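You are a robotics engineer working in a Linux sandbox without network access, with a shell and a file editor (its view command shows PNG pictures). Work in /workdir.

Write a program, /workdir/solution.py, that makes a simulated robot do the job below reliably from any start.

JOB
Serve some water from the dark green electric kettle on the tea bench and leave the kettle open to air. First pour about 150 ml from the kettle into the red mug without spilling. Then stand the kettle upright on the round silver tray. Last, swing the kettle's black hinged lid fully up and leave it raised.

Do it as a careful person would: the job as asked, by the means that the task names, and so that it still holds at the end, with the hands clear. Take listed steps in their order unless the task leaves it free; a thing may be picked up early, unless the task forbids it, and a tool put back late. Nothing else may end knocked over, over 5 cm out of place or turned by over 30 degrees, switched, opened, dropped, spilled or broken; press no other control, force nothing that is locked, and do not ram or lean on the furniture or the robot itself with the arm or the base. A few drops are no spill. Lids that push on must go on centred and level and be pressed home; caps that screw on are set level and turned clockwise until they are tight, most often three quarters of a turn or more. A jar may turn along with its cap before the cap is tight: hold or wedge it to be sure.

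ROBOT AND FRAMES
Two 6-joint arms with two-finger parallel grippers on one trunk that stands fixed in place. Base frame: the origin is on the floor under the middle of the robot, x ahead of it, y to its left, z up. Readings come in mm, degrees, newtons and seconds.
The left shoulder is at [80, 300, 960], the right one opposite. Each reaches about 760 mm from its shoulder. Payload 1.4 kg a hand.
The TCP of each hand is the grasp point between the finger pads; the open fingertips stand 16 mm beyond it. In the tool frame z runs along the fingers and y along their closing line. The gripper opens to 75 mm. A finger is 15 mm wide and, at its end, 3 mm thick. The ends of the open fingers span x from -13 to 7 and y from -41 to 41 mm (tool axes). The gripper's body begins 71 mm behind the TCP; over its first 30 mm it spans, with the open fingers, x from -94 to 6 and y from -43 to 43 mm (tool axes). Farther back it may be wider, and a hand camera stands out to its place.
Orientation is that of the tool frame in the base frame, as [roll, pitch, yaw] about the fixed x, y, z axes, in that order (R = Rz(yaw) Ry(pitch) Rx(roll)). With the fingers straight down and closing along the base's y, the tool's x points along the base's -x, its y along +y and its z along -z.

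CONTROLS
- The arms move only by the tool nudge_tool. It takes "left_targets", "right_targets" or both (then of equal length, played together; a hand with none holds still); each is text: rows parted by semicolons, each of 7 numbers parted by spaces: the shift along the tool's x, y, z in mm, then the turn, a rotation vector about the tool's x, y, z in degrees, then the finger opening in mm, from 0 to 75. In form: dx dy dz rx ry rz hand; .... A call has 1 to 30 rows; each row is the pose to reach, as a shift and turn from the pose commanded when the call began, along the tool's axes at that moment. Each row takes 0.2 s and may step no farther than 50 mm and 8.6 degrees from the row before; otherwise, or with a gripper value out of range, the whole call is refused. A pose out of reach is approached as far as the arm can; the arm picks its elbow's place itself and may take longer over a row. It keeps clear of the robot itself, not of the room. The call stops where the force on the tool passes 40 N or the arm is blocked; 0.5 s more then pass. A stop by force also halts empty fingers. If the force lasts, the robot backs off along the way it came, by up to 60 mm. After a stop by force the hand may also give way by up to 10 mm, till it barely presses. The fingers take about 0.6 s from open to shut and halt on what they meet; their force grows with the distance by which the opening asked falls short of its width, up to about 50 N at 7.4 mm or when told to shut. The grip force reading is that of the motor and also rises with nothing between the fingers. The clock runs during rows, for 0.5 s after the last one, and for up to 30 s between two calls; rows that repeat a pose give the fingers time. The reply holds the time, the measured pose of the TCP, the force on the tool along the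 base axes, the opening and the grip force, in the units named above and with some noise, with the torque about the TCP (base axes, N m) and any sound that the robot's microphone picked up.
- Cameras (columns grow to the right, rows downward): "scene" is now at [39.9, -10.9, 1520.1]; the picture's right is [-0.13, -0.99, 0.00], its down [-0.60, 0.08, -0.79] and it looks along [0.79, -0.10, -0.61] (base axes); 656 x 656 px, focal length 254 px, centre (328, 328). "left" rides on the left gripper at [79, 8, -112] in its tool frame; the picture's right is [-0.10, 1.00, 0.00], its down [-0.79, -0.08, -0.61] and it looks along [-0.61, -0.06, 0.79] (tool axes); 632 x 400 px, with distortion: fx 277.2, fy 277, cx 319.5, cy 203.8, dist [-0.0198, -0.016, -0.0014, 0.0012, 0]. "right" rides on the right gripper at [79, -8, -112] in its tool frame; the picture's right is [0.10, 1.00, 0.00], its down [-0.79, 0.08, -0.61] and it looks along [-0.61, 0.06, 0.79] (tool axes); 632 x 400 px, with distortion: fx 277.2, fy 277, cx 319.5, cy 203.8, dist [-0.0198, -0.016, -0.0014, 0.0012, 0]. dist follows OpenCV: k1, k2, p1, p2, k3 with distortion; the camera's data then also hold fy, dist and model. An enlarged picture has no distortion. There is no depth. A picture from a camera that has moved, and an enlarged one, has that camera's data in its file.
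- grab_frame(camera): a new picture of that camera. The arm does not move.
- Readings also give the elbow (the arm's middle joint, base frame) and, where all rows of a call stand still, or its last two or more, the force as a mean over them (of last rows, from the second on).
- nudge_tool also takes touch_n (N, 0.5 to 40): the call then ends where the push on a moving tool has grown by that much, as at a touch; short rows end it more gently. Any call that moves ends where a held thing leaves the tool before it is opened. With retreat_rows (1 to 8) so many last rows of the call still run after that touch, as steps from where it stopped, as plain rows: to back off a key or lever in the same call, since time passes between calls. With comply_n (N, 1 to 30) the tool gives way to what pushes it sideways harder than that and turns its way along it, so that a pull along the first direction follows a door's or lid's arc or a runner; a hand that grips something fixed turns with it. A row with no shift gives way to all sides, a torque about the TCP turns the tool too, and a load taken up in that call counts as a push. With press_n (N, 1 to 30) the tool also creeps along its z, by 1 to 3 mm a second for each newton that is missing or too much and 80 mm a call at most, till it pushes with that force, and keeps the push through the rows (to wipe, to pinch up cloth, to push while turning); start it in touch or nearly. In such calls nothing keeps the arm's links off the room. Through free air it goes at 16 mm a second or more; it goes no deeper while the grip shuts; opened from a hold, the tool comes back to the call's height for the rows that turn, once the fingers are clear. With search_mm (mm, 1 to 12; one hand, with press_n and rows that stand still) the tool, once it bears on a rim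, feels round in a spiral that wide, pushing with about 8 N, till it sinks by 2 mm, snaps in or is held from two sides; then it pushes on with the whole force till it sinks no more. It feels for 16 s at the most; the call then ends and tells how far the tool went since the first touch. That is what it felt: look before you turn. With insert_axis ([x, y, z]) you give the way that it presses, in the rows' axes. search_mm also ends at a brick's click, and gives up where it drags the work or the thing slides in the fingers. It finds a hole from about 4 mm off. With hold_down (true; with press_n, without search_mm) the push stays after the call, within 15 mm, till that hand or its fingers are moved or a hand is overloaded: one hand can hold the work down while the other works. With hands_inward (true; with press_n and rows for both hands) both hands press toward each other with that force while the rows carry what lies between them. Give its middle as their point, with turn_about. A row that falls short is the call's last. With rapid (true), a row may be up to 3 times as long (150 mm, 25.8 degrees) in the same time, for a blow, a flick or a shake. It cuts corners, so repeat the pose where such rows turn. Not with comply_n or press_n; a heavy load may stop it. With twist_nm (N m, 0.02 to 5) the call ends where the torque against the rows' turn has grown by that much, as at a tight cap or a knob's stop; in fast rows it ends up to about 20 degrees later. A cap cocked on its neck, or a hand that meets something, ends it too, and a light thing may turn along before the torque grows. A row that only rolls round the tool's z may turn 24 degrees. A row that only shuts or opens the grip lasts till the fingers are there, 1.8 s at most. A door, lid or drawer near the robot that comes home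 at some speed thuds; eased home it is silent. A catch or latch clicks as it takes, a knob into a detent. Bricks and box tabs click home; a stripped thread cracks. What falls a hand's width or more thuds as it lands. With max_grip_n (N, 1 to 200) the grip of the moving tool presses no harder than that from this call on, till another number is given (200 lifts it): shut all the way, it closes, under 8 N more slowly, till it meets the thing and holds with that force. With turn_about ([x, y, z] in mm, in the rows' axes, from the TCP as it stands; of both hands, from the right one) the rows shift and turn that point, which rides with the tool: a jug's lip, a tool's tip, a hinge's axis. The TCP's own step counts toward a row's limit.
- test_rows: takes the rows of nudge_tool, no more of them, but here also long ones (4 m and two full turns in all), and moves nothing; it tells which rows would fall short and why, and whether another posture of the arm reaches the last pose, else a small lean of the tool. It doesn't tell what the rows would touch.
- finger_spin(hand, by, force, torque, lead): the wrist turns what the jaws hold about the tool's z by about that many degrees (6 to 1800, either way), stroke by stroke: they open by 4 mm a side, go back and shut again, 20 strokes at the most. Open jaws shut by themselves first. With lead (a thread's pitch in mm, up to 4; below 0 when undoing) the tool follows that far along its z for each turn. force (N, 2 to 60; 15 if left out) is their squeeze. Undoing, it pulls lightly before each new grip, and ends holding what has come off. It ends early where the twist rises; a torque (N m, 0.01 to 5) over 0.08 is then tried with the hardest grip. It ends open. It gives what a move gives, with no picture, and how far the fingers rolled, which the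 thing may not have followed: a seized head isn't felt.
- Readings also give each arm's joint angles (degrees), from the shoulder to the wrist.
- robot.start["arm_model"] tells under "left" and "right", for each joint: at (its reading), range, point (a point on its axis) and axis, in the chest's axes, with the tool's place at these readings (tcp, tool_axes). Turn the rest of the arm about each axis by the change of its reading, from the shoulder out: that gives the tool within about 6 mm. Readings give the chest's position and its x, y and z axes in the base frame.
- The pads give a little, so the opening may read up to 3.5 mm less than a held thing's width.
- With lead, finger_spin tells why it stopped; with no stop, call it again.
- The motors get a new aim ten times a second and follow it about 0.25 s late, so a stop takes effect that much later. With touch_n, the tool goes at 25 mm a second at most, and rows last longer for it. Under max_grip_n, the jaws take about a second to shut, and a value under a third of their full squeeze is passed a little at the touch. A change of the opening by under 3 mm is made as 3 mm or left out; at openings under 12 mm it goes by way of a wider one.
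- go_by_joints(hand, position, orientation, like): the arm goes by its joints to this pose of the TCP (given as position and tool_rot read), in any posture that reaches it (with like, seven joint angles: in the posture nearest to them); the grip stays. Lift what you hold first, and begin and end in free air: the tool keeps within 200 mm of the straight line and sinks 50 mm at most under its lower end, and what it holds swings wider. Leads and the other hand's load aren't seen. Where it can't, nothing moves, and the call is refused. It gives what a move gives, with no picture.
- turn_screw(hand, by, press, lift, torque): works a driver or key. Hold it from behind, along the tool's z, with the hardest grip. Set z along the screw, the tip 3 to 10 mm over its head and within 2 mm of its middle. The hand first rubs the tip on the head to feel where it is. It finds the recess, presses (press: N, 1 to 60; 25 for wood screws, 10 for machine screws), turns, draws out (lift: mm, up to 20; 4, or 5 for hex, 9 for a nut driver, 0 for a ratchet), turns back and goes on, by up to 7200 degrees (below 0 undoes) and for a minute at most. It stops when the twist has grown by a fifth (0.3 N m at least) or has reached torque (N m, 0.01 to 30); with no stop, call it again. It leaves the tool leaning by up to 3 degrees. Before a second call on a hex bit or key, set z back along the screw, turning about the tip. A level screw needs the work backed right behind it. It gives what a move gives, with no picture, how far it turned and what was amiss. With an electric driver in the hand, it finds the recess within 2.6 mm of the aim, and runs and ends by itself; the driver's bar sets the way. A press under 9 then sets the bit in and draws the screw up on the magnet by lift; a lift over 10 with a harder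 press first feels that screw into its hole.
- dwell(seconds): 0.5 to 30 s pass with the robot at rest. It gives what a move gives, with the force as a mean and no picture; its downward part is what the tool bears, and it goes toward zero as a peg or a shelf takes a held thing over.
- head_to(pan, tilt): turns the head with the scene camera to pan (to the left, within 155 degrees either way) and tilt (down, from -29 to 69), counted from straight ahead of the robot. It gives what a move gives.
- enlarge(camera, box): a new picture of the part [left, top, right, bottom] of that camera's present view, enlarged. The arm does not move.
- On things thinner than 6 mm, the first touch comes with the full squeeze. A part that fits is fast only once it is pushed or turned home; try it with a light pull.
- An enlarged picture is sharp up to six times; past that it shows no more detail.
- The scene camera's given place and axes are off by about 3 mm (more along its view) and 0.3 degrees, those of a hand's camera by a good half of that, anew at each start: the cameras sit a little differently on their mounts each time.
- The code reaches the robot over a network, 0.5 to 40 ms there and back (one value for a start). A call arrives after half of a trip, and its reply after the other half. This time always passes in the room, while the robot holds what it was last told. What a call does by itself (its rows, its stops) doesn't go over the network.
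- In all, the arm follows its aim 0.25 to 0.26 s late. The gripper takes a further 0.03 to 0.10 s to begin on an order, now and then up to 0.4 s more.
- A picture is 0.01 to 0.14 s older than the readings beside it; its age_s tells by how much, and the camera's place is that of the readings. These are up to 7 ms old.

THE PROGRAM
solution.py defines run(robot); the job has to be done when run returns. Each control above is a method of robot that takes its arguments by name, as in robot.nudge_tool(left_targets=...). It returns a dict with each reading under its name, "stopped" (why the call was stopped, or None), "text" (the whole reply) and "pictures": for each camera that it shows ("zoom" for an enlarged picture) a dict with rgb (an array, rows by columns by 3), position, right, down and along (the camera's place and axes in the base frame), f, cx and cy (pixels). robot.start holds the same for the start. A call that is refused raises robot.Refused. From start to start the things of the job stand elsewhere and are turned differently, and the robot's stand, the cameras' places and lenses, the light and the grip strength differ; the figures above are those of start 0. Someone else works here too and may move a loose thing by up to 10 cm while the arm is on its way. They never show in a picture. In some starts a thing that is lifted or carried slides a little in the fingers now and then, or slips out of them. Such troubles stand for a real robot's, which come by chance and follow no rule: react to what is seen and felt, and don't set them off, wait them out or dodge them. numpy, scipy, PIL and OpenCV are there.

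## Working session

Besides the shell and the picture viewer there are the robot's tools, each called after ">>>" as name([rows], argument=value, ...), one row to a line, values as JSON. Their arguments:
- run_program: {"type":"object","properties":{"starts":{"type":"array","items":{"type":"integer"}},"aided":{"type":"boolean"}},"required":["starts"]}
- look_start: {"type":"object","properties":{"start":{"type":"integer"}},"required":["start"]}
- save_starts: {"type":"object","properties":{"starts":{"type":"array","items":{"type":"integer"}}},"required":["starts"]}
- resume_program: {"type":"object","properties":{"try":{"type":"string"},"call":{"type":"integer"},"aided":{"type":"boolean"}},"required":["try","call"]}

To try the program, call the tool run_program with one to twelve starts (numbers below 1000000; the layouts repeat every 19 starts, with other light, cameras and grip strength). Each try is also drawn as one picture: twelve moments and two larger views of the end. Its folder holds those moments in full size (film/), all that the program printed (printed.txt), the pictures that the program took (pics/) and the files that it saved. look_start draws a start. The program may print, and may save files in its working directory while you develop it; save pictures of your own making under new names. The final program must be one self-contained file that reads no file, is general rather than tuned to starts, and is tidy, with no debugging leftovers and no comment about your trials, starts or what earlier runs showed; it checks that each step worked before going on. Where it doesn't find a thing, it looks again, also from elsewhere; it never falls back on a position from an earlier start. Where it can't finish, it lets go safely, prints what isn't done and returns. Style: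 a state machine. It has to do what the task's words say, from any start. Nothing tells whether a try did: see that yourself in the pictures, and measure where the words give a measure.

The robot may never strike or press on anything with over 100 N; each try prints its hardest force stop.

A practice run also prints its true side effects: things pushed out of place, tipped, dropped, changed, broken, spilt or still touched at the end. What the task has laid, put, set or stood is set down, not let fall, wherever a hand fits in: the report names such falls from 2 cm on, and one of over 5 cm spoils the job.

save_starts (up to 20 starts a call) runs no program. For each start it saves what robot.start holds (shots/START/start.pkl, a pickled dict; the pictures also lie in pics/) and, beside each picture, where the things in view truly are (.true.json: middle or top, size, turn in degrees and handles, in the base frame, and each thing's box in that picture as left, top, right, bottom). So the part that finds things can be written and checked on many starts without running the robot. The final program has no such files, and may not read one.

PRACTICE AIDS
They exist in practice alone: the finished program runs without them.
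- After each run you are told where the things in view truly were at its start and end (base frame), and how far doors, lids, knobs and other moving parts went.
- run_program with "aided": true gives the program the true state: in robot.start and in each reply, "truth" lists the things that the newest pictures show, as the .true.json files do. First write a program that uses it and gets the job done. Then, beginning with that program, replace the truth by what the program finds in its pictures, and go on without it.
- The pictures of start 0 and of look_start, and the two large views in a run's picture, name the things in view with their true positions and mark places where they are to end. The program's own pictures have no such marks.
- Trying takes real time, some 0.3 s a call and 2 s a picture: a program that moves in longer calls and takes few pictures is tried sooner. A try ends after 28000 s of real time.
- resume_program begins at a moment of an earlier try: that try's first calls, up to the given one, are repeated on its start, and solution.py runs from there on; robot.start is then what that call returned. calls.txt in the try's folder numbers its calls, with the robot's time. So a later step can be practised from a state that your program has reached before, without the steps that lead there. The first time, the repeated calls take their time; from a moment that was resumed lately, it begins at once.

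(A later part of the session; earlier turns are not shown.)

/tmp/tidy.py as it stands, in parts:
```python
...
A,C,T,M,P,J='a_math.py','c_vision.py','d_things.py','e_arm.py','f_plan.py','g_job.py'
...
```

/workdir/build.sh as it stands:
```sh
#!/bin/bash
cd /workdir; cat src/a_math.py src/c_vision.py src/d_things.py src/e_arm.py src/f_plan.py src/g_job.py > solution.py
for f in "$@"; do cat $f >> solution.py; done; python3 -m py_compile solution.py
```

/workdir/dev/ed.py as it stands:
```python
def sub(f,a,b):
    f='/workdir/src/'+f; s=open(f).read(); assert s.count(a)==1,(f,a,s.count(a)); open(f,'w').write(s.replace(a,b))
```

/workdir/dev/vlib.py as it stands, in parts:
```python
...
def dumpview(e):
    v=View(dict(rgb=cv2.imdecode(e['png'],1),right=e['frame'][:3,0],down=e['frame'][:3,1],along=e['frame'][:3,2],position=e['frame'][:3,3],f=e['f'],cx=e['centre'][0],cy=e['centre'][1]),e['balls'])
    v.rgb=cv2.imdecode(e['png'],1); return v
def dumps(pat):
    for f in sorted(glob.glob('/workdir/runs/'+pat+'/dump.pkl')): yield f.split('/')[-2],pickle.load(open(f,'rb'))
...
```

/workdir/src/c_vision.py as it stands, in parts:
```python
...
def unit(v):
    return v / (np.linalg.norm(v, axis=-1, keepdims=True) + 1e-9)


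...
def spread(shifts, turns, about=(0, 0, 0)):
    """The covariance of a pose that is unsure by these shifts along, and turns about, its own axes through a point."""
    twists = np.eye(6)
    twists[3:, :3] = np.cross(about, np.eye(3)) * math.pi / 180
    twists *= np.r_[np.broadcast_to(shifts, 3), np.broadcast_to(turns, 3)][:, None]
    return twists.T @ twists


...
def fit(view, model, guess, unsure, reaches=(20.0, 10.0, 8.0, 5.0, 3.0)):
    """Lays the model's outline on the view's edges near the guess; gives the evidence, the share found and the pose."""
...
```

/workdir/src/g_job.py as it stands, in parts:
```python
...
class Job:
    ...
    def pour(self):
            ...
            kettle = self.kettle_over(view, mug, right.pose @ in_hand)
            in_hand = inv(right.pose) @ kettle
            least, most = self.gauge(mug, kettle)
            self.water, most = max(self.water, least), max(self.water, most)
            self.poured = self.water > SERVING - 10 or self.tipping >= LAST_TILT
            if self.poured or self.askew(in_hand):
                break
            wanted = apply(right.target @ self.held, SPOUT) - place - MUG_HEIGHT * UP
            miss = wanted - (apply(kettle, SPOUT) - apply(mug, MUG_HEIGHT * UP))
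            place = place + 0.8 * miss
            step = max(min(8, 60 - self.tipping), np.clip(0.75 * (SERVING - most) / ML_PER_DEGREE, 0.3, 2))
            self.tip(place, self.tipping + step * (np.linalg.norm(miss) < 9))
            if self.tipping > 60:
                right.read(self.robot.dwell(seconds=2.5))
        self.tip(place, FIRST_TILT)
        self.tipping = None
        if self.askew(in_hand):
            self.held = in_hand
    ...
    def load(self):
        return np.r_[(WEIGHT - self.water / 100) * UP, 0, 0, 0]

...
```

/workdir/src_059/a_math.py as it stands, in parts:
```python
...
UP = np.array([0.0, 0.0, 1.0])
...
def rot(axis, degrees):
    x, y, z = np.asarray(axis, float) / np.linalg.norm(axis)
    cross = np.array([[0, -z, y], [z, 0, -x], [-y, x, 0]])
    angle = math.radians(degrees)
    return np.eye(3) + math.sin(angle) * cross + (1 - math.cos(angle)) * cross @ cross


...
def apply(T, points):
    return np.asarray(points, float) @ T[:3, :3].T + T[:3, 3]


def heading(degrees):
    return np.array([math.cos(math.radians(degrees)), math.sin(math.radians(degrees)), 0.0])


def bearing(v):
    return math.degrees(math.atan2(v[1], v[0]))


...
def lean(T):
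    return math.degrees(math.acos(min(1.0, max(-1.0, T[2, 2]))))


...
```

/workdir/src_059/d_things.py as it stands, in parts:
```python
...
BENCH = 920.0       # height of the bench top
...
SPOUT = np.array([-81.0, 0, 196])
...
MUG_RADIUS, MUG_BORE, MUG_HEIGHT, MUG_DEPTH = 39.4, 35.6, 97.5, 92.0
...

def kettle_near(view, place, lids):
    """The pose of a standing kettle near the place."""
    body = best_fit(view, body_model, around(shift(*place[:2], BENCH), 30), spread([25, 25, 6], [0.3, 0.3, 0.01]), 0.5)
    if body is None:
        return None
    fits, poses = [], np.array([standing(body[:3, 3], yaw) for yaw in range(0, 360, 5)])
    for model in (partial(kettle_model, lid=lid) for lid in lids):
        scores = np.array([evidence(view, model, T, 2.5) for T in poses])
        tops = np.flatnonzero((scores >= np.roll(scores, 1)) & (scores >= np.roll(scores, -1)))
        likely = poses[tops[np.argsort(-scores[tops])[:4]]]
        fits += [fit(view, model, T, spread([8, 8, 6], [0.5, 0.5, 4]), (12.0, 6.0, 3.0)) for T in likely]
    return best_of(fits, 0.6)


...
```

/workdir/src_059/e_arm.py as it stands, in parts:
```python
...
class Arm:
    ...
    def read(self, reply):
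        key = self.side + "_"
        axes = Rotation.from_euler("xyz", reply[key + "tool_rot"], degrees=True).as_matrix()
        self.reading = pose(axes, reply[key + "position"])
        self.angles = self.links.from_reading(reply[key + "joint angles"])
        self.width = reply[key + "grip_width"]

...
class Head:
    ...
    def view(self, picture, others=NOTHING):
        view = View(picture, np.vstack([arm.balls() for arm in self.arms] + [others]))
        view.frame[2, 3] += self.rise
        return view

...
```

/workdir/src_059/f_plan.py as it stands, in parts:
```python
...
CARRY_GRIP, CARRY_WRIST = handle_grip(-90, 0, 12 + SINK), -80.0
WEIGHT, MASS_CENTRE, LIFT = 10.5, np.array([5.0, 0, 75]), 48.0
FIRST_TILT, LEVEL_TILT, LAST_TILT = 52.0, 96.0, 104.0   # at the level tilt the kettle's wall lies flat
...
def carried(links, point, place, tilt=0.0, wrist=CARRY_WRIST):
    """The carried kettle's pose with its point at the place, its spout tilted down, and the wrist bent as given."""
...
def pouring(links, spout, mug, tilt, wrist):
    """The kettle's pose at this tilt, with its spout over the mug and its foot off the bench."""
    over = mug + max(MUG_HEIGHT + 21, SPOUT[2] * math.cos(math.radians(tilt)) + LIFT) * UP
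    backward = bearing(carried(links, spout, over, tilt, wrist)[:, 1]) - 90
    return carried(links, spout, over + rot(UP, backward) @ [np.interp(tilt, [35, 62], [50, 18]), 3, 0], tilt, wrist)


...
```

```bash
cd /workdir; cat > dev/bi1.py <<'E'
exec(open('/workdir/dev/vlib.py').read())
import sys
cv2.setNumThreads(1)
from collections import defaultdict
res=defaultdict(list)
for r,D in dumps('0[456]*'):
    if int(r[:3])<44: continue
    line=defaultdict(list)
    for i,d in enumerate(D):
        if d['who']=='check_load' and d['K'] is not None and d['name']=='kettle' and d['found']>70:
            e=apply(d['T'],SPOUT)-apply(d['K'],SPOUT); s=unit(apply(d['K'],SPOUT)-d['frame'][:3,3])
            line['load_along'].append(e@s); line['load_z'].append(e[2])
        if d['who']=='pour' and d['name']=='kettle' and d['K'] is not None and d['mug'] is not None and i%4<2 and D[i-1]['name']=='mug':
            v=dumpview(d); mug=D[i-1]['T']
            ev,sh,K=fit(v,kettle_model,d['T'],spread(10,3,SPOUT))
            if sh<.7: continue
            tr=apply(d['K'],SPOUT)-d['mug']
            k='lo' if lean(d['K'])<66 else 'hi'
            line['free_'+k].append((apply(K,SPOUT)-mug[:3,3]-tr)[2]); line['used_'+k].append((apply(d['T'],SPOUT)-mug[:3,3]-tr)[2])
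            s=apply(K,SPOUT)-d['frame'][:3,3]; line['dist'].append(np.linalg.norm(s)); line['elev'].append(-math.degrees(math.asin(unit(s)[2])))
            line['mugz'].append(mug[2,3]-BENCH); line['muglean'].append(lean(mug))
    print(r,'L%d'%(int(r.split('start')[1])%19),{k:round(float(np.median(x)),1) for k,x in line.items()},flush=True)
    for k,x in line.items(): res[k].append(np.median(x))
for k,x in res.items(): print(k,len(x),np.mean(x).round(1),np.std(x).round(1))
E
python3 dev/bi1.py
```

```text
044_start125 L11 {'load_along': 6.6, 'load_z': -2.1, 'free_lo': -8.3, 'used_lo': -4.7, 'dist': 482.4, 'elev': 44.0, 'mugz': 0.8, 'muglean': 0.9, 'free_hi': -7.2, 'used_hi': -5.1}
044_start127 L13 {'load_along': -2.0, 'load_z': -1.1, 'free_lo': -8.9, 'used_lo': -9.1, 'dist': 472.7, 'elev': 46.5, 'mugz': -0.1, 'muglean': 2.3, 'free_hi': -8.9, 'used_hi': -8.7}
044_start128 L14 {'load_along': 1.4, 'load_z': -0.2, 'free_lo': -11.8, 'used_lo': -12.0, 'dist': 445.8, 'elev': 49.7, 'mugz': 1.5, 'muglean': 2.0, 'free_hi': -8.8, 'used_hi': -10.7}
044_start129 L15 {'load_along': 2.4, 'load_z': -1.3, 'free_lo': -7.3, 'used_lo': -7.4, 'dist': 462.1, 'elev': 50.4, 'mugz': 0.1, 'muglean': 4.2, 'free_hi': -6.7, 'used_hi': -12.1}
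044_start130 L16 {'load_along': 0.8, 'load_z': -0.6, 'free_lo': -8.6, 'used_lo': -11.8, 'dist': 463.8, 'elev': 48.1, 'mugz': 0.5, 'muglean': 1.4, 'free_hi': -9.4, 'used_hi': -9.4}
044_start133 L0 {'load_along': -1.8, 'load_z': -1.3, 'free_lo': -7.6, 'used_lo': -7.2, 'dist': 461.9, 'elev': 44.3, 'mugz': 1.9, 'muglean': 1.9, 'free_hi': -7.7, 'used_hi': -6.8}
045_start128 L14 {}
046_start117 L3 {'load_along': -1.5, 'load_z': -2.8, 'free_lo': -9.5, 'used_lo': -9.5, 'dist': 504.1, 'elev': 46.8, 'mugz': 1.1, 'muglean': 0.9, 'free_hi': -9.2, 'used_hi': -9.2}
046_start128 L14 {'load_along': 2.1, 'load_z': -1.5, 'free_lo': -12.2, 'used_lo': -15.3, 'dist': 452.2, 'elev': 50.3, 'mugz': 1.5, 'muglean': 2.7, 'free_hi': -8.9, 'used_hi': -12.7}
046_start131 L17 {'load_along': 1.9, 'load_z': -1.5, 'free_lo': -7.4, 'used_lo': -7.3, 'dist': 454.4, 'elev': 50.6, 'mugz': 1.0, 'muglean': 2.1, 'free_hi': -8.8, 'used_hi': -8.5}
046_start132 L18 {'load_along': 1.6, 'load_z': 0.4, 'free_lo': -13.0, 'used_lo': -12.6, 'dist': 480.4, 'elev': 45.6, 'mugz': -0.3, 'muglean': 1.1, 'free_hi': -9.4, 'used_hi': -9.4}
047_start128 L14 {'load_along': 2.6, 'load_z': -0.7, 'free_lo': -12.0, 'used_lo': -13.8, 'dist': 448.6, 'elev': 49.6, 'mugz': 1.0, 'muglean': 2.7, 'free_hi': -9.9, 'used_hi': -12.5}
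048_start134 L1 {'load_along': 0.5, 'load_z': -2.5}
048_start137 L4 {'load_along': -2.0, 'load_z': 1.4}
048_start140 L7 {'load_along': 3.1, 'load_z': 1.0}
048_start142 L9 {}
049_start134 L1 {'load_along': 0.6, 'load_z': -0.9, 'free_lo': -8.6, 'used_lo': -9.1, 'dist': 472.2, 'elev': 45.9, 'mugz': 1.3, 'muglean': 0.9, 'free_hi': -8.2, 'used_hi': -8.2}
049_start137 L4 {'load_along': 0.8, 'load_z': -0.3, 'free_lo': -8.5, 'used_lo': -8.2, 'dist': 444.4, 'elev': 46.3, 'mugz': 3.2, 'muglean': 3.3, 'free_hi': -8.9, 'used_hi': -8.6}
049_start140 L7 {'load_along': 5.2, 'load_z': 0.9, 'free_lo': -7.6, 'used_lo': -8.5, 'dist': 463.9, 'elev': 45.1, 'mugz': 2.3, 'muglean': 2.8, 'free_hi': -7.6, 'used_hi': -7.8}
049_start142 L9 {'load_along': -0.2, 'load_z': -1.8, 'free_lo': -7.7, 'used_lo': -7.3, 'dist': 452.3, 'elev': 50.9, 'mugz': 1.1, 'muglean': 0.9, 'free_hi': -6.8, 'used_hi': -7.1}
052_start212 L3 {'load_along': 4.3, 'load_z': -2.7}
053_start212 L3 {'load_along': 6.0, 'load_z': -4.5, 'free_lo': -8.2, 'used_lo': -10.6, 'dist': 499.2, 'elev': 46.9, 'mugz': 1.0, 'muglean': 1.4, 'free_hi': -8.4, 'used_hi': -7.7}
054_start212 L3 {'load_along': 5.4, 'load_z': -4.4, 'free_lo': -8.7, 'used_lo': -9.2, 'dist': 494.7, 'elev': 46.7, 'mugz': -0.0, 'muglean': 1.6, 'free_hi': -8.8, 'used_hi': -8.8}
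054_start221 L12 {'load_along': 3.7, 'load_z': -0.7, 'free_lo': -8.5, 'used_lo': -8.4, 'dist': 510.3, 'elev': 41.5, 'mugz': 0.4, 'muglean': 2.4, 'free_hi': -11.3, 'used_hi': -10.2}
054_start230 L2 {'load_along': 9.0, 'load_z': -2.6, 'free_lo': -7.9, 'used_lo': -7.3, 'dist': 475.8, 'elev': 43.1, 'mugz': -1.1, 'muglean': 2.3, 'free_hi': -7.9, 'used_hi': -8.0}
054_start231 L3 {'load_along': 4.6, 'load_z': -1.6, 'free_lo': -8.0, 'used_lo': -8.5, 'dist': 523.7, 'elev': 47.3, 'mugz': -0.5, 'muglean': 1.4, 'free_hi': -7.8, 'used_hi': -7.7}
054_start235 L7 {'load_along': 3.2, 'load_z': -2.5, 'free_lo': -11.1, 'used_lo': -12.2, 'dist': 473.4, 'elev': 46.6, 'mugz': 1.9, 'muglean': 1.0, 'free_hi': -10.5, 'used_hi': -10.9}
054_start250 L3 {'load_along': 2.9, 'load_z': -1.9, 'free_lo': -10.0, 'used_lo': -9.3, 'dist': 521.2, 'elev': 46.2, 'mugz': 0.3, 'muglean': 1.5, 'free_hi': -9.7, 'used_hi': -8.6}
055_start221 L12 {}
058_start261 L14 {'load_along': -0.2, 'load_z': -0.5, 'free_lo': -6.1, 'used_lo': -11.9, 'dist': 443.2, 'elev': 50.2, 'mugz': 1.2, 'muglean': 2.3, 'free_hi': -6.6, 'used_hi': -9.5}
058_start271 L5 {'load_along': 8.3, 'load_z': -3.6, 'free_lo': -8.3, 'used_lo': -8.6, 'dist': 464.5, 'elev': 46.6, 'mugz': -0.0, 'muglean': 1.3, 'free_hi': -8.6, 'used_hi': -8.5}
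058_start276 L10 {'load_along': 3.9, 'load_z': -4.0, 'free_lo': -12.8, 'used_lo': -8.2, 'dist': 462.8, 'elev': 45.4, 'mugz': 1.0, 'muglean': 1.4, 'free_hi': -8.7, 'used_hi': -5.7}
058_start278 L12 {'free_lo': -10.2, 'used_lo': -1.9, 'dist': 521.9, 'elev': 41.1, 'mugz': 2.1, 'muglean': 3.6, 'free_hi': -11.4, 'used_hi': -1.1}
061_start297 L12 {'load_along': 6.3, 'load_z': -4.3, 'free_lo': -10.8, 'used_lo': -11.4, 'dist': 514.3, 'elev': 41.8, 'mugz': 2.9, 'muglean': 3.0, 'free_hi': -15.1, 'used_hi': -12.6}
067_start221 L12 {'load_along': 4.9, 'load_z': -1.9, 'free_lo': -9.0, 'used_lo': -9.0, 'dist': 511.0, 'elev': 41.6, 'mugz': 1.4, 'muglean': 2.4, 'free_hi': -12.5, 'used_hi': -12.6}
067_start278 L12 {'load_along': 11.5, 'load_z': -6.6, 'free_lo': -9.2, 'used_lo': -11.6, 'dist': 505.1, 'elev': 42.1, 'mugz': 2.3, 'muglean': 3.9, 'free_hi': -16.5, 'used_hi': -14.1}
067_start297 L12 {'load_along': 8.3, 'load_z': -5.4, 'free_lo': -10.6, 'used_lo': -13.1, 'dist': 514.0, 'elev': 41.9, 'mugz': 1.8, 'muglean': 1.3, 'free_hi': -14.0, 'used_hi': -13.6}
load_along 33 3.2 3.3
load_z 33 -1.9 1.8
free_lo 30 -9.3 1.8
used_lo 30 -9.5 2.7
dist 30 479.9 26.0
elev 30 46.1 3.0
mugz 30 1.1 1.0
muglean 30 2.0 0.9
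free_hi 30 -9.5 2.4
used_hi 30 -9.2 2.7
```

```bash
cd /workdir; python3 - <<'E'
import json,glob
f=sorted(glob.glob('shots/*/pics/*scene*.true.json'))[0]
d=json.load(open(f))
d=d if isinstance(d,list) else d.get('things',d)
for x in d:
    if 'mug' in x['name'] or x['name']=='kettle': print(x)
E
sed -n 1,40p src/y_dev.py
cat > dev/bi2.py <<'E'
exec(open('/workdir/dev/vlib.py').read())
from collections import defaultdict
res=defaultdict(list)
for r,D in dumps('0[456]*'):
    if int(r[:3])<44: continue
    line=defaultdict(list)
    for i,d in enumerate(D):
        if d['who']=='find_mug' and d['mug'] is not None and d['found']>75:
            v=dumpview(d); ev,sh,T=fit(v,mug_model,d['T'],spread(30,[.3,.3,.01]))
            s=d['mug']+60*UP-d['frame'][:3,3]; line['mug'].append((T[:3,3]-d['mug'])@unit(s)); line['mugdist'].append(np.linalg.norm(s))
        if d['who']=='find_tray' and d['tray'] is not None and d['found']>75:
            v=dumpview(d); ev,sh,T=fit(v,tray_model,d['T'],spread(30,[.3,.3,.01])); t=np.r_[d['tray'][:2],BENCH]
            line['tray'].append((T[:3,3]-t)@unit(t-d['frame'][:3,3]))
    print(r,{k:round(float(np.median(x)),1) for k,x in line.items()},flush=True)
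    for k,x in line.items(): res[k].append(np.median(x))
for k,x in res.items(): print(k,len(x),np.mean(x).round(1),np.std(x).round(1))
E
python3 dev/bi2.py | tail -n 12
```

```text
{'name': 'kettle', 'centre': [564.0, 151.0, 1018.0], 'size': [219.0, 156.0, 196.0], 'yaw': -174.0, 'tilt': 0, 'foot_top_z': [920.0, 1116.0], 'handles': [[471.0, 142.0, 1033.0]], 'box': [218, 311, 280, 402]}
{'name': 'mug', 'centre': [613.0, -351.0, 969.0], 'size': [117.0, 78.0, 98.0], 'yaw': 30.0, 'tilt': 0, 'foot_top_z': [920.0, 1018.0], 'handles': [[657.0, -325.0, 976.0]], 'box': [396, 331, 432, 369]}

import pickle, inspect, time, traceback
np.set_printoptions(precision=1, suppress=True, linewidth=220)
MODEL = {"kettle c": (29, 0, 98), "kettle h": (122.6, 0, 113), "kettle lid c": (1, 0.5, 199), "kettle lid h": (-15, 0, 222),
         "kettle lid p": (59.3, 0, 199), "ax": (59.3, 100, 199), "kettle switch c": (53, -96.7, 22), "kettle switch h": (56, -101, 26), "kettle switch p": (34.2, -63, 22)}
D = {"n": 0, "calls": 0, "clock": 0, "fits": 0}

def thing(name):
    t = [x for x in D.get("truth") or [] if x["name"] == name and "centre" in x]
    return t[0] if t else None

def true_kettle():
    p = {}
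    for x in D.get("truth") or []:
        if x["name"].startswith("kettle") and "centre" in x:
            p[x["name"] + " c"] = x["centre"]
            p[x["name"] + " h"] = x["handles"][0]
            if "pivot" in x:
                p[x["name"] + " p"] = x["pivot"]
            if x["name"] == "kettle lid":
                p["ax"] = np.array(x["pivot"]) + 100 * np.array(x["axis"])
                if abs(x["now"]) > 1:
                    del p["kettle lid c"], p["kettle lid h"]
    if len(p) < 4:
        return None
    A = np.array([MODEL[k] for k in p], float)
    B = np.array([p[k] for k in p], float)
    R = Rotation.align_vectors(B - B.mean(0), A - A.mean(0))[0].as_matrix()
    return pose(R, B.mean(0) - R @ A.mean(0))

def true_mug():
    m = thing("mug")
    return None if m is None else np.array(m["centre"]) - 19.5 * heading(m["yaw"]) - 49 * UP

def say(*a):
    print("%4d %5.1f" % (D["calls"], D["clock"]), *a, file=LOG, flush=True)

def kdesc():
    K = true_kettle()
    if K is None: return ""
055_start221 {'mug': -8.1, 'mugdist': 887.4}
058_start261 {'mug': -7.8, 'mugdist': 722.3}
058_start271 {'mug': -1.9, 'mugdist': 790.2}
058_start276 {'mug': -8.4, 'mugdist': 809.9}
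058_start278 {'mug': -4.7, 'mugdist': 887.1}
061_start297 {'mug': -5.4, 'mugdist': 883.8}
067_start221 {'mug': -8.1, 'mugdist': 887.5, 'tray': -7.2}
067_start278 {'mug': -4.9, 'mugdist': 887.0, 'tray': -3.2}
067_start297 {'mug': -5.4, 'mugdist': 883.8, 'tray': -4.7}
mug 36 -7.9 3.0
mugdist 36 812.7 51.6
tray 24 -5.5 2.9
```

```bash
cd /workdir; cat > dev/bi3.py <<'E'
exec(open('/workdir/dev/vlib.py').read())
R=[]
for r,D in dumps('0[456]*'):
    if int(r[:3])<44: continue
    P=[(D[i-1],d) for i,d in enumerate(D) if d['who']=='pour' and d['name']=='kettle' and d['K'] is not None and d['mug'] is not None and D[i-1]['name']=='mug']
    if not P: continue
    m,d=P[0]; bel=apply(d['guesses'][0],SPOUT)[2]-apply(d['K'],SPOUT)[2]
    E=[]
    for m,d in P[:26]:
        K=d['K']
        if lean(K)<78: continue
        F=rot(UP,-bearing(-K[:,0]+K[:,2])); sp=apply(d['T'],SPOUT); s=sp-d['frame'][:3,3]
        e=sp-apply(m['T'],MUG_HEIGHT*UP)-(apply(K,SPOUT)-d['mug']-MUG_HEIGHT*UP)
        E.append(np.r_[F@e,F@(e+9*s/s[2]),F@(e-e[2]*s/s[2]),F@(apply(K,SPOUT)-d['mug'])])
    if not E: continue
    E=np.median(E,0); R.append(np.r_[bel,E]); print(r,'L%2d'%(int(r.split('start')[1])%19),'bel %5.1f'%bel,E[:3],E[3:6],E[6:8],E[9:])
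print(np.mean(R,0)); print(np.std(R,0))
E
python3 dev/bi3.py
```

```text
044_start125 L11 bel   0.7 [-0.7 -5.5 -5. ] [0.8 3.6 4. ] [ 0.2 -0.9] [-16.8   4.4 123.5]
044_start127 L13 bel  -4.6 [-2.9 -3.7 -8. ] [2.3 3.1 1. ] [1.8 2.3] [-15.2   1.5 126.3]
044_start128 L14 bel -15.4 [-5.5 -2.2 -8.9] [0.4 2.5 0.1] [0.3 2.5] [-10.8   0.4 128. ]
044_start129 L15 bel  -6.0 [-5.4 -4.8 -9.1] [-0.2  0.6 -0.1] [-0.1  0.4] [-12.9   4.6 129.8]
044_start130 L16 bel -17.6 [-5.1 -4.2 -9.2] [-1.1  2.8 -0.2] [-1.   3.1] [-12.5  -1.1 126.9]
044_start133 L 0 bel  -2.5 [-1.4 -5.  -6.3] [-1.5  4.3  2.7] [-1.4  1.2] [-16.3   0.5 124.6]
046_start117 L 3 bel  -5.4 [-4.  -5.4 -9.4] [ 0.3  1.9 -0.4] [0.8 2.7] [-14.    1.3 128. ]
046_start128 L14 bel -19.7 [-5.  -3.5 -9.9] [ 0.4  1.8 -0.9] [0.9 2.3] [-12.   -1.9 128.2]
046_start131 L17 bel -10.3 [-4.5 -4.7 -8.2] [0.5 0.8 0.8] [0.1 0.6] [-13.6   0.7 126.9]
046_start132 L18 bel  -9.4 [-5.2 -6.6 -9.5] [-2.2  1.7 -0.5] [-1.9  2.3] [-11.3  -1.8 127.7]
047_start128 L14 bel -20.0 [-5.3 -2.8 -8.6] [0.8 1.8 0.4] [0.6 1.6] [-11.1   0.9 129.2]
049_start134 L 1 bel -10.6 [-4.9 -5.3 -8.1] [-0.9  2.4  0.9] [-1.3  1.8] [-12.1   0.1 126.5]
049_start137 L 4 bel  -9.9 [-3.5 -3.7 -7.8] [1.8 3.3 1.2] [1.1 2.5] [-14.4   1.1 126.5]
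049_start140 L 7 bel -14.0 [-3.2 -3.9 -7.6] [1.1 3.8 1.4] [0.4 2.9] [-14.1   0.7 126. ]
049_start142 L 9 bel  -5.8 [-4.7 -2.4 -7.1] [0.9 2.2 1.9] [-0.4  1.1] [-13.4   0.9 125.7]
053_start212 L 3 bel  -7.2 [-2.  -3.1 -9.2] [ 1.   4.6 -0.2] [1.  4.7] [-15.9  -0.8 126.7]
054_start212 L 3 bel  -8.6 [-3.3 -4.2 -9.2] [ 1.2  2.9 -0.2] [1.3 2.7] [-14.8   1.7 127.4]
054_start221 L12 bel  -5.2 [  1.  -12.6 -11.6] [ 0.9 -2.4 -2.6] [0.9 0.7] [-19.6  10.  130.2]
054_start230 L 2 bel -11.6 [-1.  -5.3 -8.1] [1.5 3.9 0.9] [1.3 3. ] [-16.7   0.1 126.6]
054_start231 L 3 bel  -8.7 [-2.  -5.7 -8.9] [0.9 2.1 0.1] [0.7 1.7] [-15.2   0.8 127.9]
054_start235 L 7 bel -11.7 [ -5.1  -5.4 -11.2] [-1.4  2.3 -2.2] [-0.6  4.2] [-11.3  -0.3 129.7]
054_start250 L 3 bel  -3.3 [-2.  -4.3 -7.4] [0.5 3.9 1.6] [0.  2.5] [-15.   -3.1 125.6]
058_start261 L14 bel -17.9 [-3.3 -3.4 -8.5] [0.8 2.9 0.5] [0.6 2.8] [-13.9  -1.1 127. ]
058_start271 L 5 bel  -5.2 [-5.4 -4.3 -8.5] [-0.4  2.6  0.5] [-0.3  2.6] [-11.9   2.8 127.2]
058_start276 L10 bel  -3.5 [-2.  -2.7 -5.2] [2.4 5.2 3.8] [0.6 1.9] [-15.8  -1.6 123.1]
058_start278 L12 bel   1.6 [-2.1  0.9 -0.4] [-2.8 10.8  8.6] [-2.2  0.7] [-16.   -0.  118.1]
061_start297 L12 bel  -6.1 [ -1.6 -14.  -13.6] [-1.8 -3.9 -4.6] [-1.9  1.8] [-16.3  11.8 132.4]
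067_start221 L12 bel  -6.2 [  0.2 -12.6 -12.7] [-0.1 -2.4 -3.7] [-0.2  1.6] [-18.8  10.5 130.9]
067_start278 L12 bel -10.7 [  1.9 -13.7 -14.5] [ 1.4 -3.7 -5.5] [1.2 2.3] [-20.5  14.8 134.2]
067_start297 L12 bel -11.7 [ -1.1 -13.5 -14.7] [-1.4 -3.4 -5.7] [-1.5  2.4] [-17.5  11.1 131.8]
[ -8.9  -3.   -5.6  -8.9   0.2   2.1   0.1   0.    2.1   0.  -14.7   2.3 127.4]
[5.5 2.  3.7 2.8 1.3 2.9 2.8 1.1 1.1 0.  2.5 4.5 3. ]
```

```bash
cd /workdir; grep -n "LIFT" src/*.py; cat > /tmp/edit.py <<'E'
exec(open('/workdir/dev/ed.py').read())
sub('f_plan.py','''    over = mug + max(MUG_HEIGHT + 21, SPOUT[2] * math.cos(math.radians(tilt)) + LIFT) * UP
    backward = bearing(carried(links, spout, over, tilt, wrist)[:, 1]) - 90
    return carried(links, spout, over + rot(UP, backward) @ [np.interp(tilt, [35, 62], [50, 18]), 3, 0], tilt, wrist)
''','''    over = mug + max(MUG_HEIGHT + 29, SPOUT[2] * math.cos(math.radians(tilt)) + LIFT) * UP
    backward = heading(bearing(carried(links, spout, over, tilt, wrist)[:, 1]) - 90)
    return carried(links, spout, over + np.interp(tilt, [35, 62], [47, 15]) * backward, tilt, wrist)
''')
sub('f_plan.py','np.array([5.0, 0, 75]), 48.0','np.array([5.0, 0, 75]), 52.0')
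sub('g_job.py','''            miss = wanted - (apply(kettle, SPOUT) - apply(mug, MUG_HEIGHT * UP))
''','''            miss = wanted - spout_from_mouth(view, mug, kettle)
''')
sub('d_things.py','''def kettle_near(''','''def spout_from_mouth(view, mug, kettle):
    """The way from the mug's mouth to the spout. A hand camera's outlines put the spout a little too far off."""
    spout = apply(kettle, SPOUT)
    return spout + 0.028 * (view.frame[:3, 3] - spout) - apply(mug, MUG_HEIGHT * UP)


def kettle_near(''')
E
python3 /tmp/edit.py; ./build.sh src/y_dev.py
```

```text
src/f_plan.py:27:WEIGHT, MASS_CENTRE, LIFT = 10.5, np.array([5.0, 0, 75]), 48.0
src/f_plan.py:46:    over = mug + max(MUG_HEIGHT + 21, SPOUT[2] * math.cos(math.radians(tilt)) + LIFT) * UP
```

>>> run_program(starts=[297,278,261,132,125,133], aided=true)

```text
start 297: the program ran to its end; ended at 346 s after 233 calls; force stops 0; side effects: none; picture: runs/068_start297/film.png
truly, at the start (base frame, mm): kettle middle [568.0, 186.0, 1018.0], turned 176.0 degrees; mug middle [605.0, -427.0, 969.0], turned -124.0 degrees; serving tray top [610.0, -148.0, 922.0], turned 178.0 degrees; kettle lid middle [596.0, 184.0, 1119.0], turned to -0.0 degrees (shut 0.0, open 82.0); kettle switch middle [550.0, 284.0, 942.0], turned to -0.0 degrees (shut 0.0, open 14.0); serving tray middle [610.0, -148.0, 930.0], turned 178.0 degrees; tokens drawer middle [628.0, -430.0, 764.0], slid to 0.0 (shut 0.0, open 336.0); spoons drawer middle [628.0, 21.0, 764.0], slid to 0.0 (shut 0.0, open 336.0)
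truly, at the end (base frame, mm): kettle middle [578.0, -156.0, 1022.0], turned -132.0 degrees; mug middle [605.0, -427.0, 969.0], turned -124.0 degrees; kettle lid middle [564.0, -173.0, 1180.0], turned to 81.9 degrees (shut 0.0, open 82.0)
truly, parts that move: kettle lid turns from 0 (shut) to 82 (open) degrees: -0 at the start, -0 to 81.9 on the way, 81.9 at the end; kettle switch turns from 0 (shut) to 14 (open) degrees: -0 at the start, -0 to -0 on the way, 0 at the end; tokens drawer slides from 0 (shut) to 336 (open) mm: 0 at the start, 0 to 0 on the way, 0 at the end; spoons drawer slides from 0 (shut) to 336 (open) mm: 0 at the start, 0 to 0 on the way, 0 at the end; gas knob turns from 0 (shut) to 160 (open) degrees: 0 at the start, 0 to 0 on the way, 0 at the end; coffee plate dial turns from 0 (shut) to 160 (open) degrees: 0 at the start, 0 to 0 on the way, 0 at the end; sugar plunger slides from 0 (shut) to 12 (open) mm: -0 at the start, -0 to -0 on the way, -0 at the end; coffee plunger slides from 0 (shut) to 12 (open) mm: -0 at the start, -0 to -0 on the way, -0 at the end
Done: about 141 ml poured.

start 278: the program ran to its end; ended at 395 s after 264 calls; force stops 0; side effects: none; picture: runs/068_start278/film.png
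truly, at the start (base frame, mm): kettle middle [568.0, 186.0, 1018.0], turned 176.0 degrees; mug middle [605.0, -427.0, 969.0], turned -124.0 degrees; serving tray top [610.0, -148.0, 922.0], turned 178.0 degrees; kettle lid middle [596.0, 184.0, 1119.0], turned to -0.0 degrees (shut 0.0, open 82.0); kettle switch middle [550.0, 284.0, 942.0], turned to -0.0 degrees (shut 0.0, open 14.0); serving tray middle [610.0, -148.0, 930.0], turned 178.0 degrees; tokens drawer middle [628.0, -430.0, 764.0], slid to 0.0 (shut 0.0, open 336.0); spoons drawer middle [628.0, 21.0, 764.0], slid to 0.0 (shut 0.0, open 336.0)
truly, at the end (base frame, mm): kettle middle [580.0, -164.0, 1022.0], turned -125.0 degrees; mug middle [605.0, -427.0, 969.0], turned -124.0 degrees; kettle lid middle [568.0, -182.0, 1180.0], turned to 81.8 degrees (shut 0.0, open 82.0)
truly, parts that move: kettle lid turns from 0 (shut) to 82 (open) degrees: -0 at the start, -0 to 82 on the way, 81.8 at the end; kettle switch turns from 0 (shut) to 14 (open) degrees: -0 at the start, -0 to -0 on the way, 0 at the end; tokens drawer slides from 0 (shut) to 336 (open) mm: 0 at the start, 0 to 0 on the way, 0 at the end; spoons drawer slides from 0 (shut) to 336 (open) mm: 0 at the start, 0 to 0 on the way, 0 at the end; gas knob turns from 0 (shut) to 160 (open) degrees: 0 at the start, 0 to 0 on the way, 0 at the end; coffee plate dial turns from 0 (shut) to 160 (open) degrees: 0 at the start, 0 to 0 on the way, 0 at the end; sugar plunger slides from 0 (shut) to 12 (open) mm: -0 at the start, -0 to -0 on the way, -0 at the end; coffee plunger slides from 0 (shut) to 12 (open) mm: -0 at the start, -0 to -0 on the way, -0 at the end
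Trouble in unlatch: the kettle is not where it was
Done: about 158 ml poured.

start 261: the program ran to its end; ended at 323 s after 212 calls; force stops 0; side effects: none; picture: runs/068_start261/film.png
truly, at the start (base frame, mm): kettle middle [432.0, 187.0, 1018.0], turned -95.0 degrees; mug middle [411.0, -333.0, 969.0], turned -108.0 degrees; serving tray top [422.0, -88.0, 922.0], turned 5.0 degrees; kettle lid middle [435.0, 215.0, 1119.0], turned to -0.0 degrees (shut 0.0, open 82.0); kettle switch middle [334.0, 171.0, 942.0], turned to -0.0 degrees (shut 0.0, open 14.0); saucer middle [620.0, 280.0, 928.0], turned -115.0 degrees; tokens drawer middle [478.0, -330.0, 764.0], slid to 0.0 (shut 0.0, open 336.0); tea glass middle [610.0, -380.0, 966.0], turned 150.0 degrees; spoons drawer middle [478.0, 121.0, 764.0], slid to 0.0 (shut 0.0, open 336.0); gas knob middle [637.0, 610.0, 962.0], turned to 0.0 degrees (shut 0.0, open 160.0); serving tray middle [422.0, -88.0, 930.0], turned 5.0 degrees; coffee pot middle [693.0, 388.0, 972.0], turned -65.0 degrees
truly, at the end (base frame, mm): kettle middle [418.0, -120.0, 1022.0], turned -94.0 degrees; mug middle [411.0, -333.0, 969.0], turned -108.0 degrees; serving tray top [422.0, -88.0, 922.0], turned 5.0 degrees; kettle lid middle [417.0, -142.0, 1180.0], turned to 81.9 degrees (shut 0.0, open 82.0); kettle switch middle [320.0, -137.0, 946.0], turned to 0.0 degrees (shut 0.0, open 14.0); tea glass middle [610.0, -380.0, 966.0], turned 150.0 degrees
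truly, parts that move: kettle lid turns from 0 (shut) to 82 (open) degrees: -0 at the start, -0 to 81.9 on the way, 81.9 at the end; kettle switch turns from 0 (shut) to 14 (open) degrees: -0 at the start, -0 to -0 on the way, 0 at the end; tokens drawer slides from 0 (shut) to 336 (open) mm: 0 at the start, 0 to 0 on the way, 0 at the end; spoons drawer slides from 0 (shut) to 336 (open) mm: 0 at the start, 0 to 0 on the way, 0 at the end; gas knob turns from 0 (shut) to 160 (open) degrees: 0 at the start, 0 to 0 on the way, 0 at the end; coffee plate dial turns from 0 (shut) to 160 (open) degrees: 0 at the start, 0 to 0 on the way, 0 at the end; coffee plunger slides from 0 (shut) to 12 (open) mm: -0 at the start, -0 to -0 on the way, -0 at the end
Done: about 149 ml poured.

start 132: the program ran to its end; ended at 393 s after 258 calls; force stops 0; side effects: none; picture: runs/068_start132/film.png
truly, at the start (base frame, mm): kettle middle [539.0, 240.0, 1018.0], turned 164.0 degrees; mug middle [575.0, -323.0, 969.0], turned -8.0 degrees; serving tray top [597.0, -14.0, 922.0], turned 171.0 degrees; kettle lid middle [566.0, 231.0, 1119.0], turned to -0.0 degrees (shut 0.0, open 82.0); kettle switch middle [542.0, 339.0, 942.0], turned to -0.0 degrees (shut 0.0, open 14.0); tokens drawer middle [628.0, -330.0, 764.0], slid to 0.0 (shut 0.0, open 336.0); spoons drawer middle [628.0, 121.0, 764.0], slid to 0.0 (shut 0.0, open 336.0); serving tray middle [597.0, -14.0, 930.0], turned 171.0 degrees; saucer middle [770.0, 280.0, 928.0], turned -115.0 degrees
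truly, at the end (base frame, mm): kettle middle [579.0, -43.0, 1022.0], turned -113.0 degrees; mug middle [575.0, -323.0, 969.0], turned -8.0 degrees; kettle lid middle [571.0, -63.0, 1180.0], turned to 81.9 degrees (shut 0.0, open 82.0)
truly, parts that move: kettle lid turns from 0 (shut) to 82 (open) degrees: -0 at the start, -0 to 82 on the way, 81.9 at the end; kettle switch turns from 0 (shut) to 14 (open) degrees: -0 at the start, -0 to -0 on the way, 0 at the end; tokens drawer slides from 0 (shut) to 336 (open) mm: 0 at the start, 0 to 0 on the way, 0 at the end; spoons drawer slides from 0 (shut) to 336 (open) mm: 0 at the start, 0 to 0 on the way, 0 at the end; coffee plate dial turns from 0 (shut) to 160 (open) degrees: 0 at the start, 0 to 0 on the way, 0 at the end; coffee plunger slides from 0 (shut) to 12 (open) mm: -0 at the start, -0 to -0 on the way, -0 at the end; sugar plunger slides from 0 (shut) to 12 (open) mm: -0 at the start, -0 to -0 on the way, -0 at the end
Done: about 143 ml poured.

start 125: the program ran to its end; ended at 317 s after 207 calls; force stops 0; side effects: none; picture: runs/068_start125/film.png
truly, at the start (base frame, mm): kettle middle [550.0, 99.0, 1018.0], turned -90.0 degrees; mug middle [529.0, -373.0, 969.0], turned 49.0 degrees; serving tray top [550.0, -110.0, 922.0], turned 0.0 degrees; kettle lid middle [551.0, 127.0, 1119.0], turned to -0.0 degrees (shut 0.0, open 82.0); kettle switch middle [453.0, 75.0, 942.0], turned to -0.0 degrees (shut 0.0, open 14.0); saucer middle [670.0, 230.0, 928.0], turned -115.0 degrees; tokens drawer middle [528.0, -380.0, 764.0], slid to 0.0 (shut 0.0, open 336.0); spoons drawer middle [528.0, 71.0, 764.0], slid to 0.0 (shut 0.0, open 336.0); tea glass middle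 [660.0, -430.0, 966.0], turned 150.0 degrees
truly, at the end (base frame, mm): kettle middle [527.0, -134.0, 1022.0], turned -122.0 degrees; mug middle [529.0, -373.0, 969.0], turned 49.0 degrees; serving tray top [550.0, -110.0, 922.0], turned 0.0 degrees; kettle lid middle [516.0, -153.0, 1180.0], turned to 81.9 degrees (shut 0.0, open 82.0)
truly, parts that move: kettle lid turns from 0 (shut) to 82 (open) degrees: -0 at the start, -0 to 81.9 on the way, 81.9 at the end; kettle switch turns from 0 (shut) to 14 (open) degrees: -0 at the start, -0 to -0 on the way, 0 at the end; tokens drawer slides from 0 (shut) to 336 (open) mm: 0 at the start, 0 to 0 on the way, 0 at the end; spoons drawer slides from 0 (shut) to 336 (open) mm: 0 at the start, 0 to 0 on the way, 0 at the end; coffee plate dial turns from 0 (shut) to 160 (open) degrees: 0 at the start, 0 to 0 on the way, 0 at the end; coffee plunger slides from 0 (shut) to 12 (open) mm: -0 at the start, -0 to -0 on the way, -0 at the end; sugar plunger slides from 0 (shut) to 12 (open) mm: -0 at the start, -0 to -0 on the way, -0 at the end; tea plunger slides from 0 (shut) to 12 (open) mm: -0 at the start, -0 to -0 on the way, -0 at the end
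Done: about 151 ml poured.

start 133: the program ran to its end; ended at 516 s after 332 calls; force stops 0; side effects: none; picture: runs/068_start133/film.png
truly, at the start (base frame, mm): kettle middle [564.0, 151.0, 1018.0], turned -174.0 degrees; mug middle [613.0, -351.0, 969.0], turned 30.0 degrees; serving tray top [531.0, -153.0, 922.0], turned 94.0 degrees; kettle lid middle [592.0, 153.0, 1119.0], turned to -0.0 degrees (shut 0.0, open 82.0); kettle switch middle [531.0, 245.0, 942.0], turned to -0.0 degrees (shut 0.0, open 14.0); serving tray middle [531.0, -153.0, 930.0], turned 94.0 degrees; tokens drawer middle [628.0, -430.0, 764.0], slid to 0.0 (shut 0.0, open 336.0); spoons drawer middle [628.0, 21.0, 764.0], slid to 0.0 (shut 0.0, open 336.0)
truly, at the end (base frame, mm): kettle middle [515.0, -182.0, 1022.0], turned -127.0 degrees; mug middle [613.0, -351.0, 969.0], turned 30.0 degrees; kettle lid middle [502.0, -200.0, 1180.0], turned to 81.7 degrees (shut 0.0, open 82.0)
truly, parts that move: kettle lid turns from 0 (shut) to 82 (open) degrees: -0 at the start, -0 to 81.8 on the way, 81.7 at the end; kettle switch turns from 0 (shut) to 14 (open) degrees: -0 at the start, -0 to -0 on the way, 0 at the end; tokens drawer slides from 0 (shut) to 336 (open) mm: 0 at the start, 0 to 0 on the way, 0 at the end; spoons drawer slides from 0 (shut) to 336 (open) mm: 0 at the start, 0 to 0 on the way, 0 at the end; coffee plate dial turns from 0 (shut) to 160 (open) degrees: 0 at the start, 0 to 0 on the way, 0 at the end
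Done: about 143 ml poured.
```

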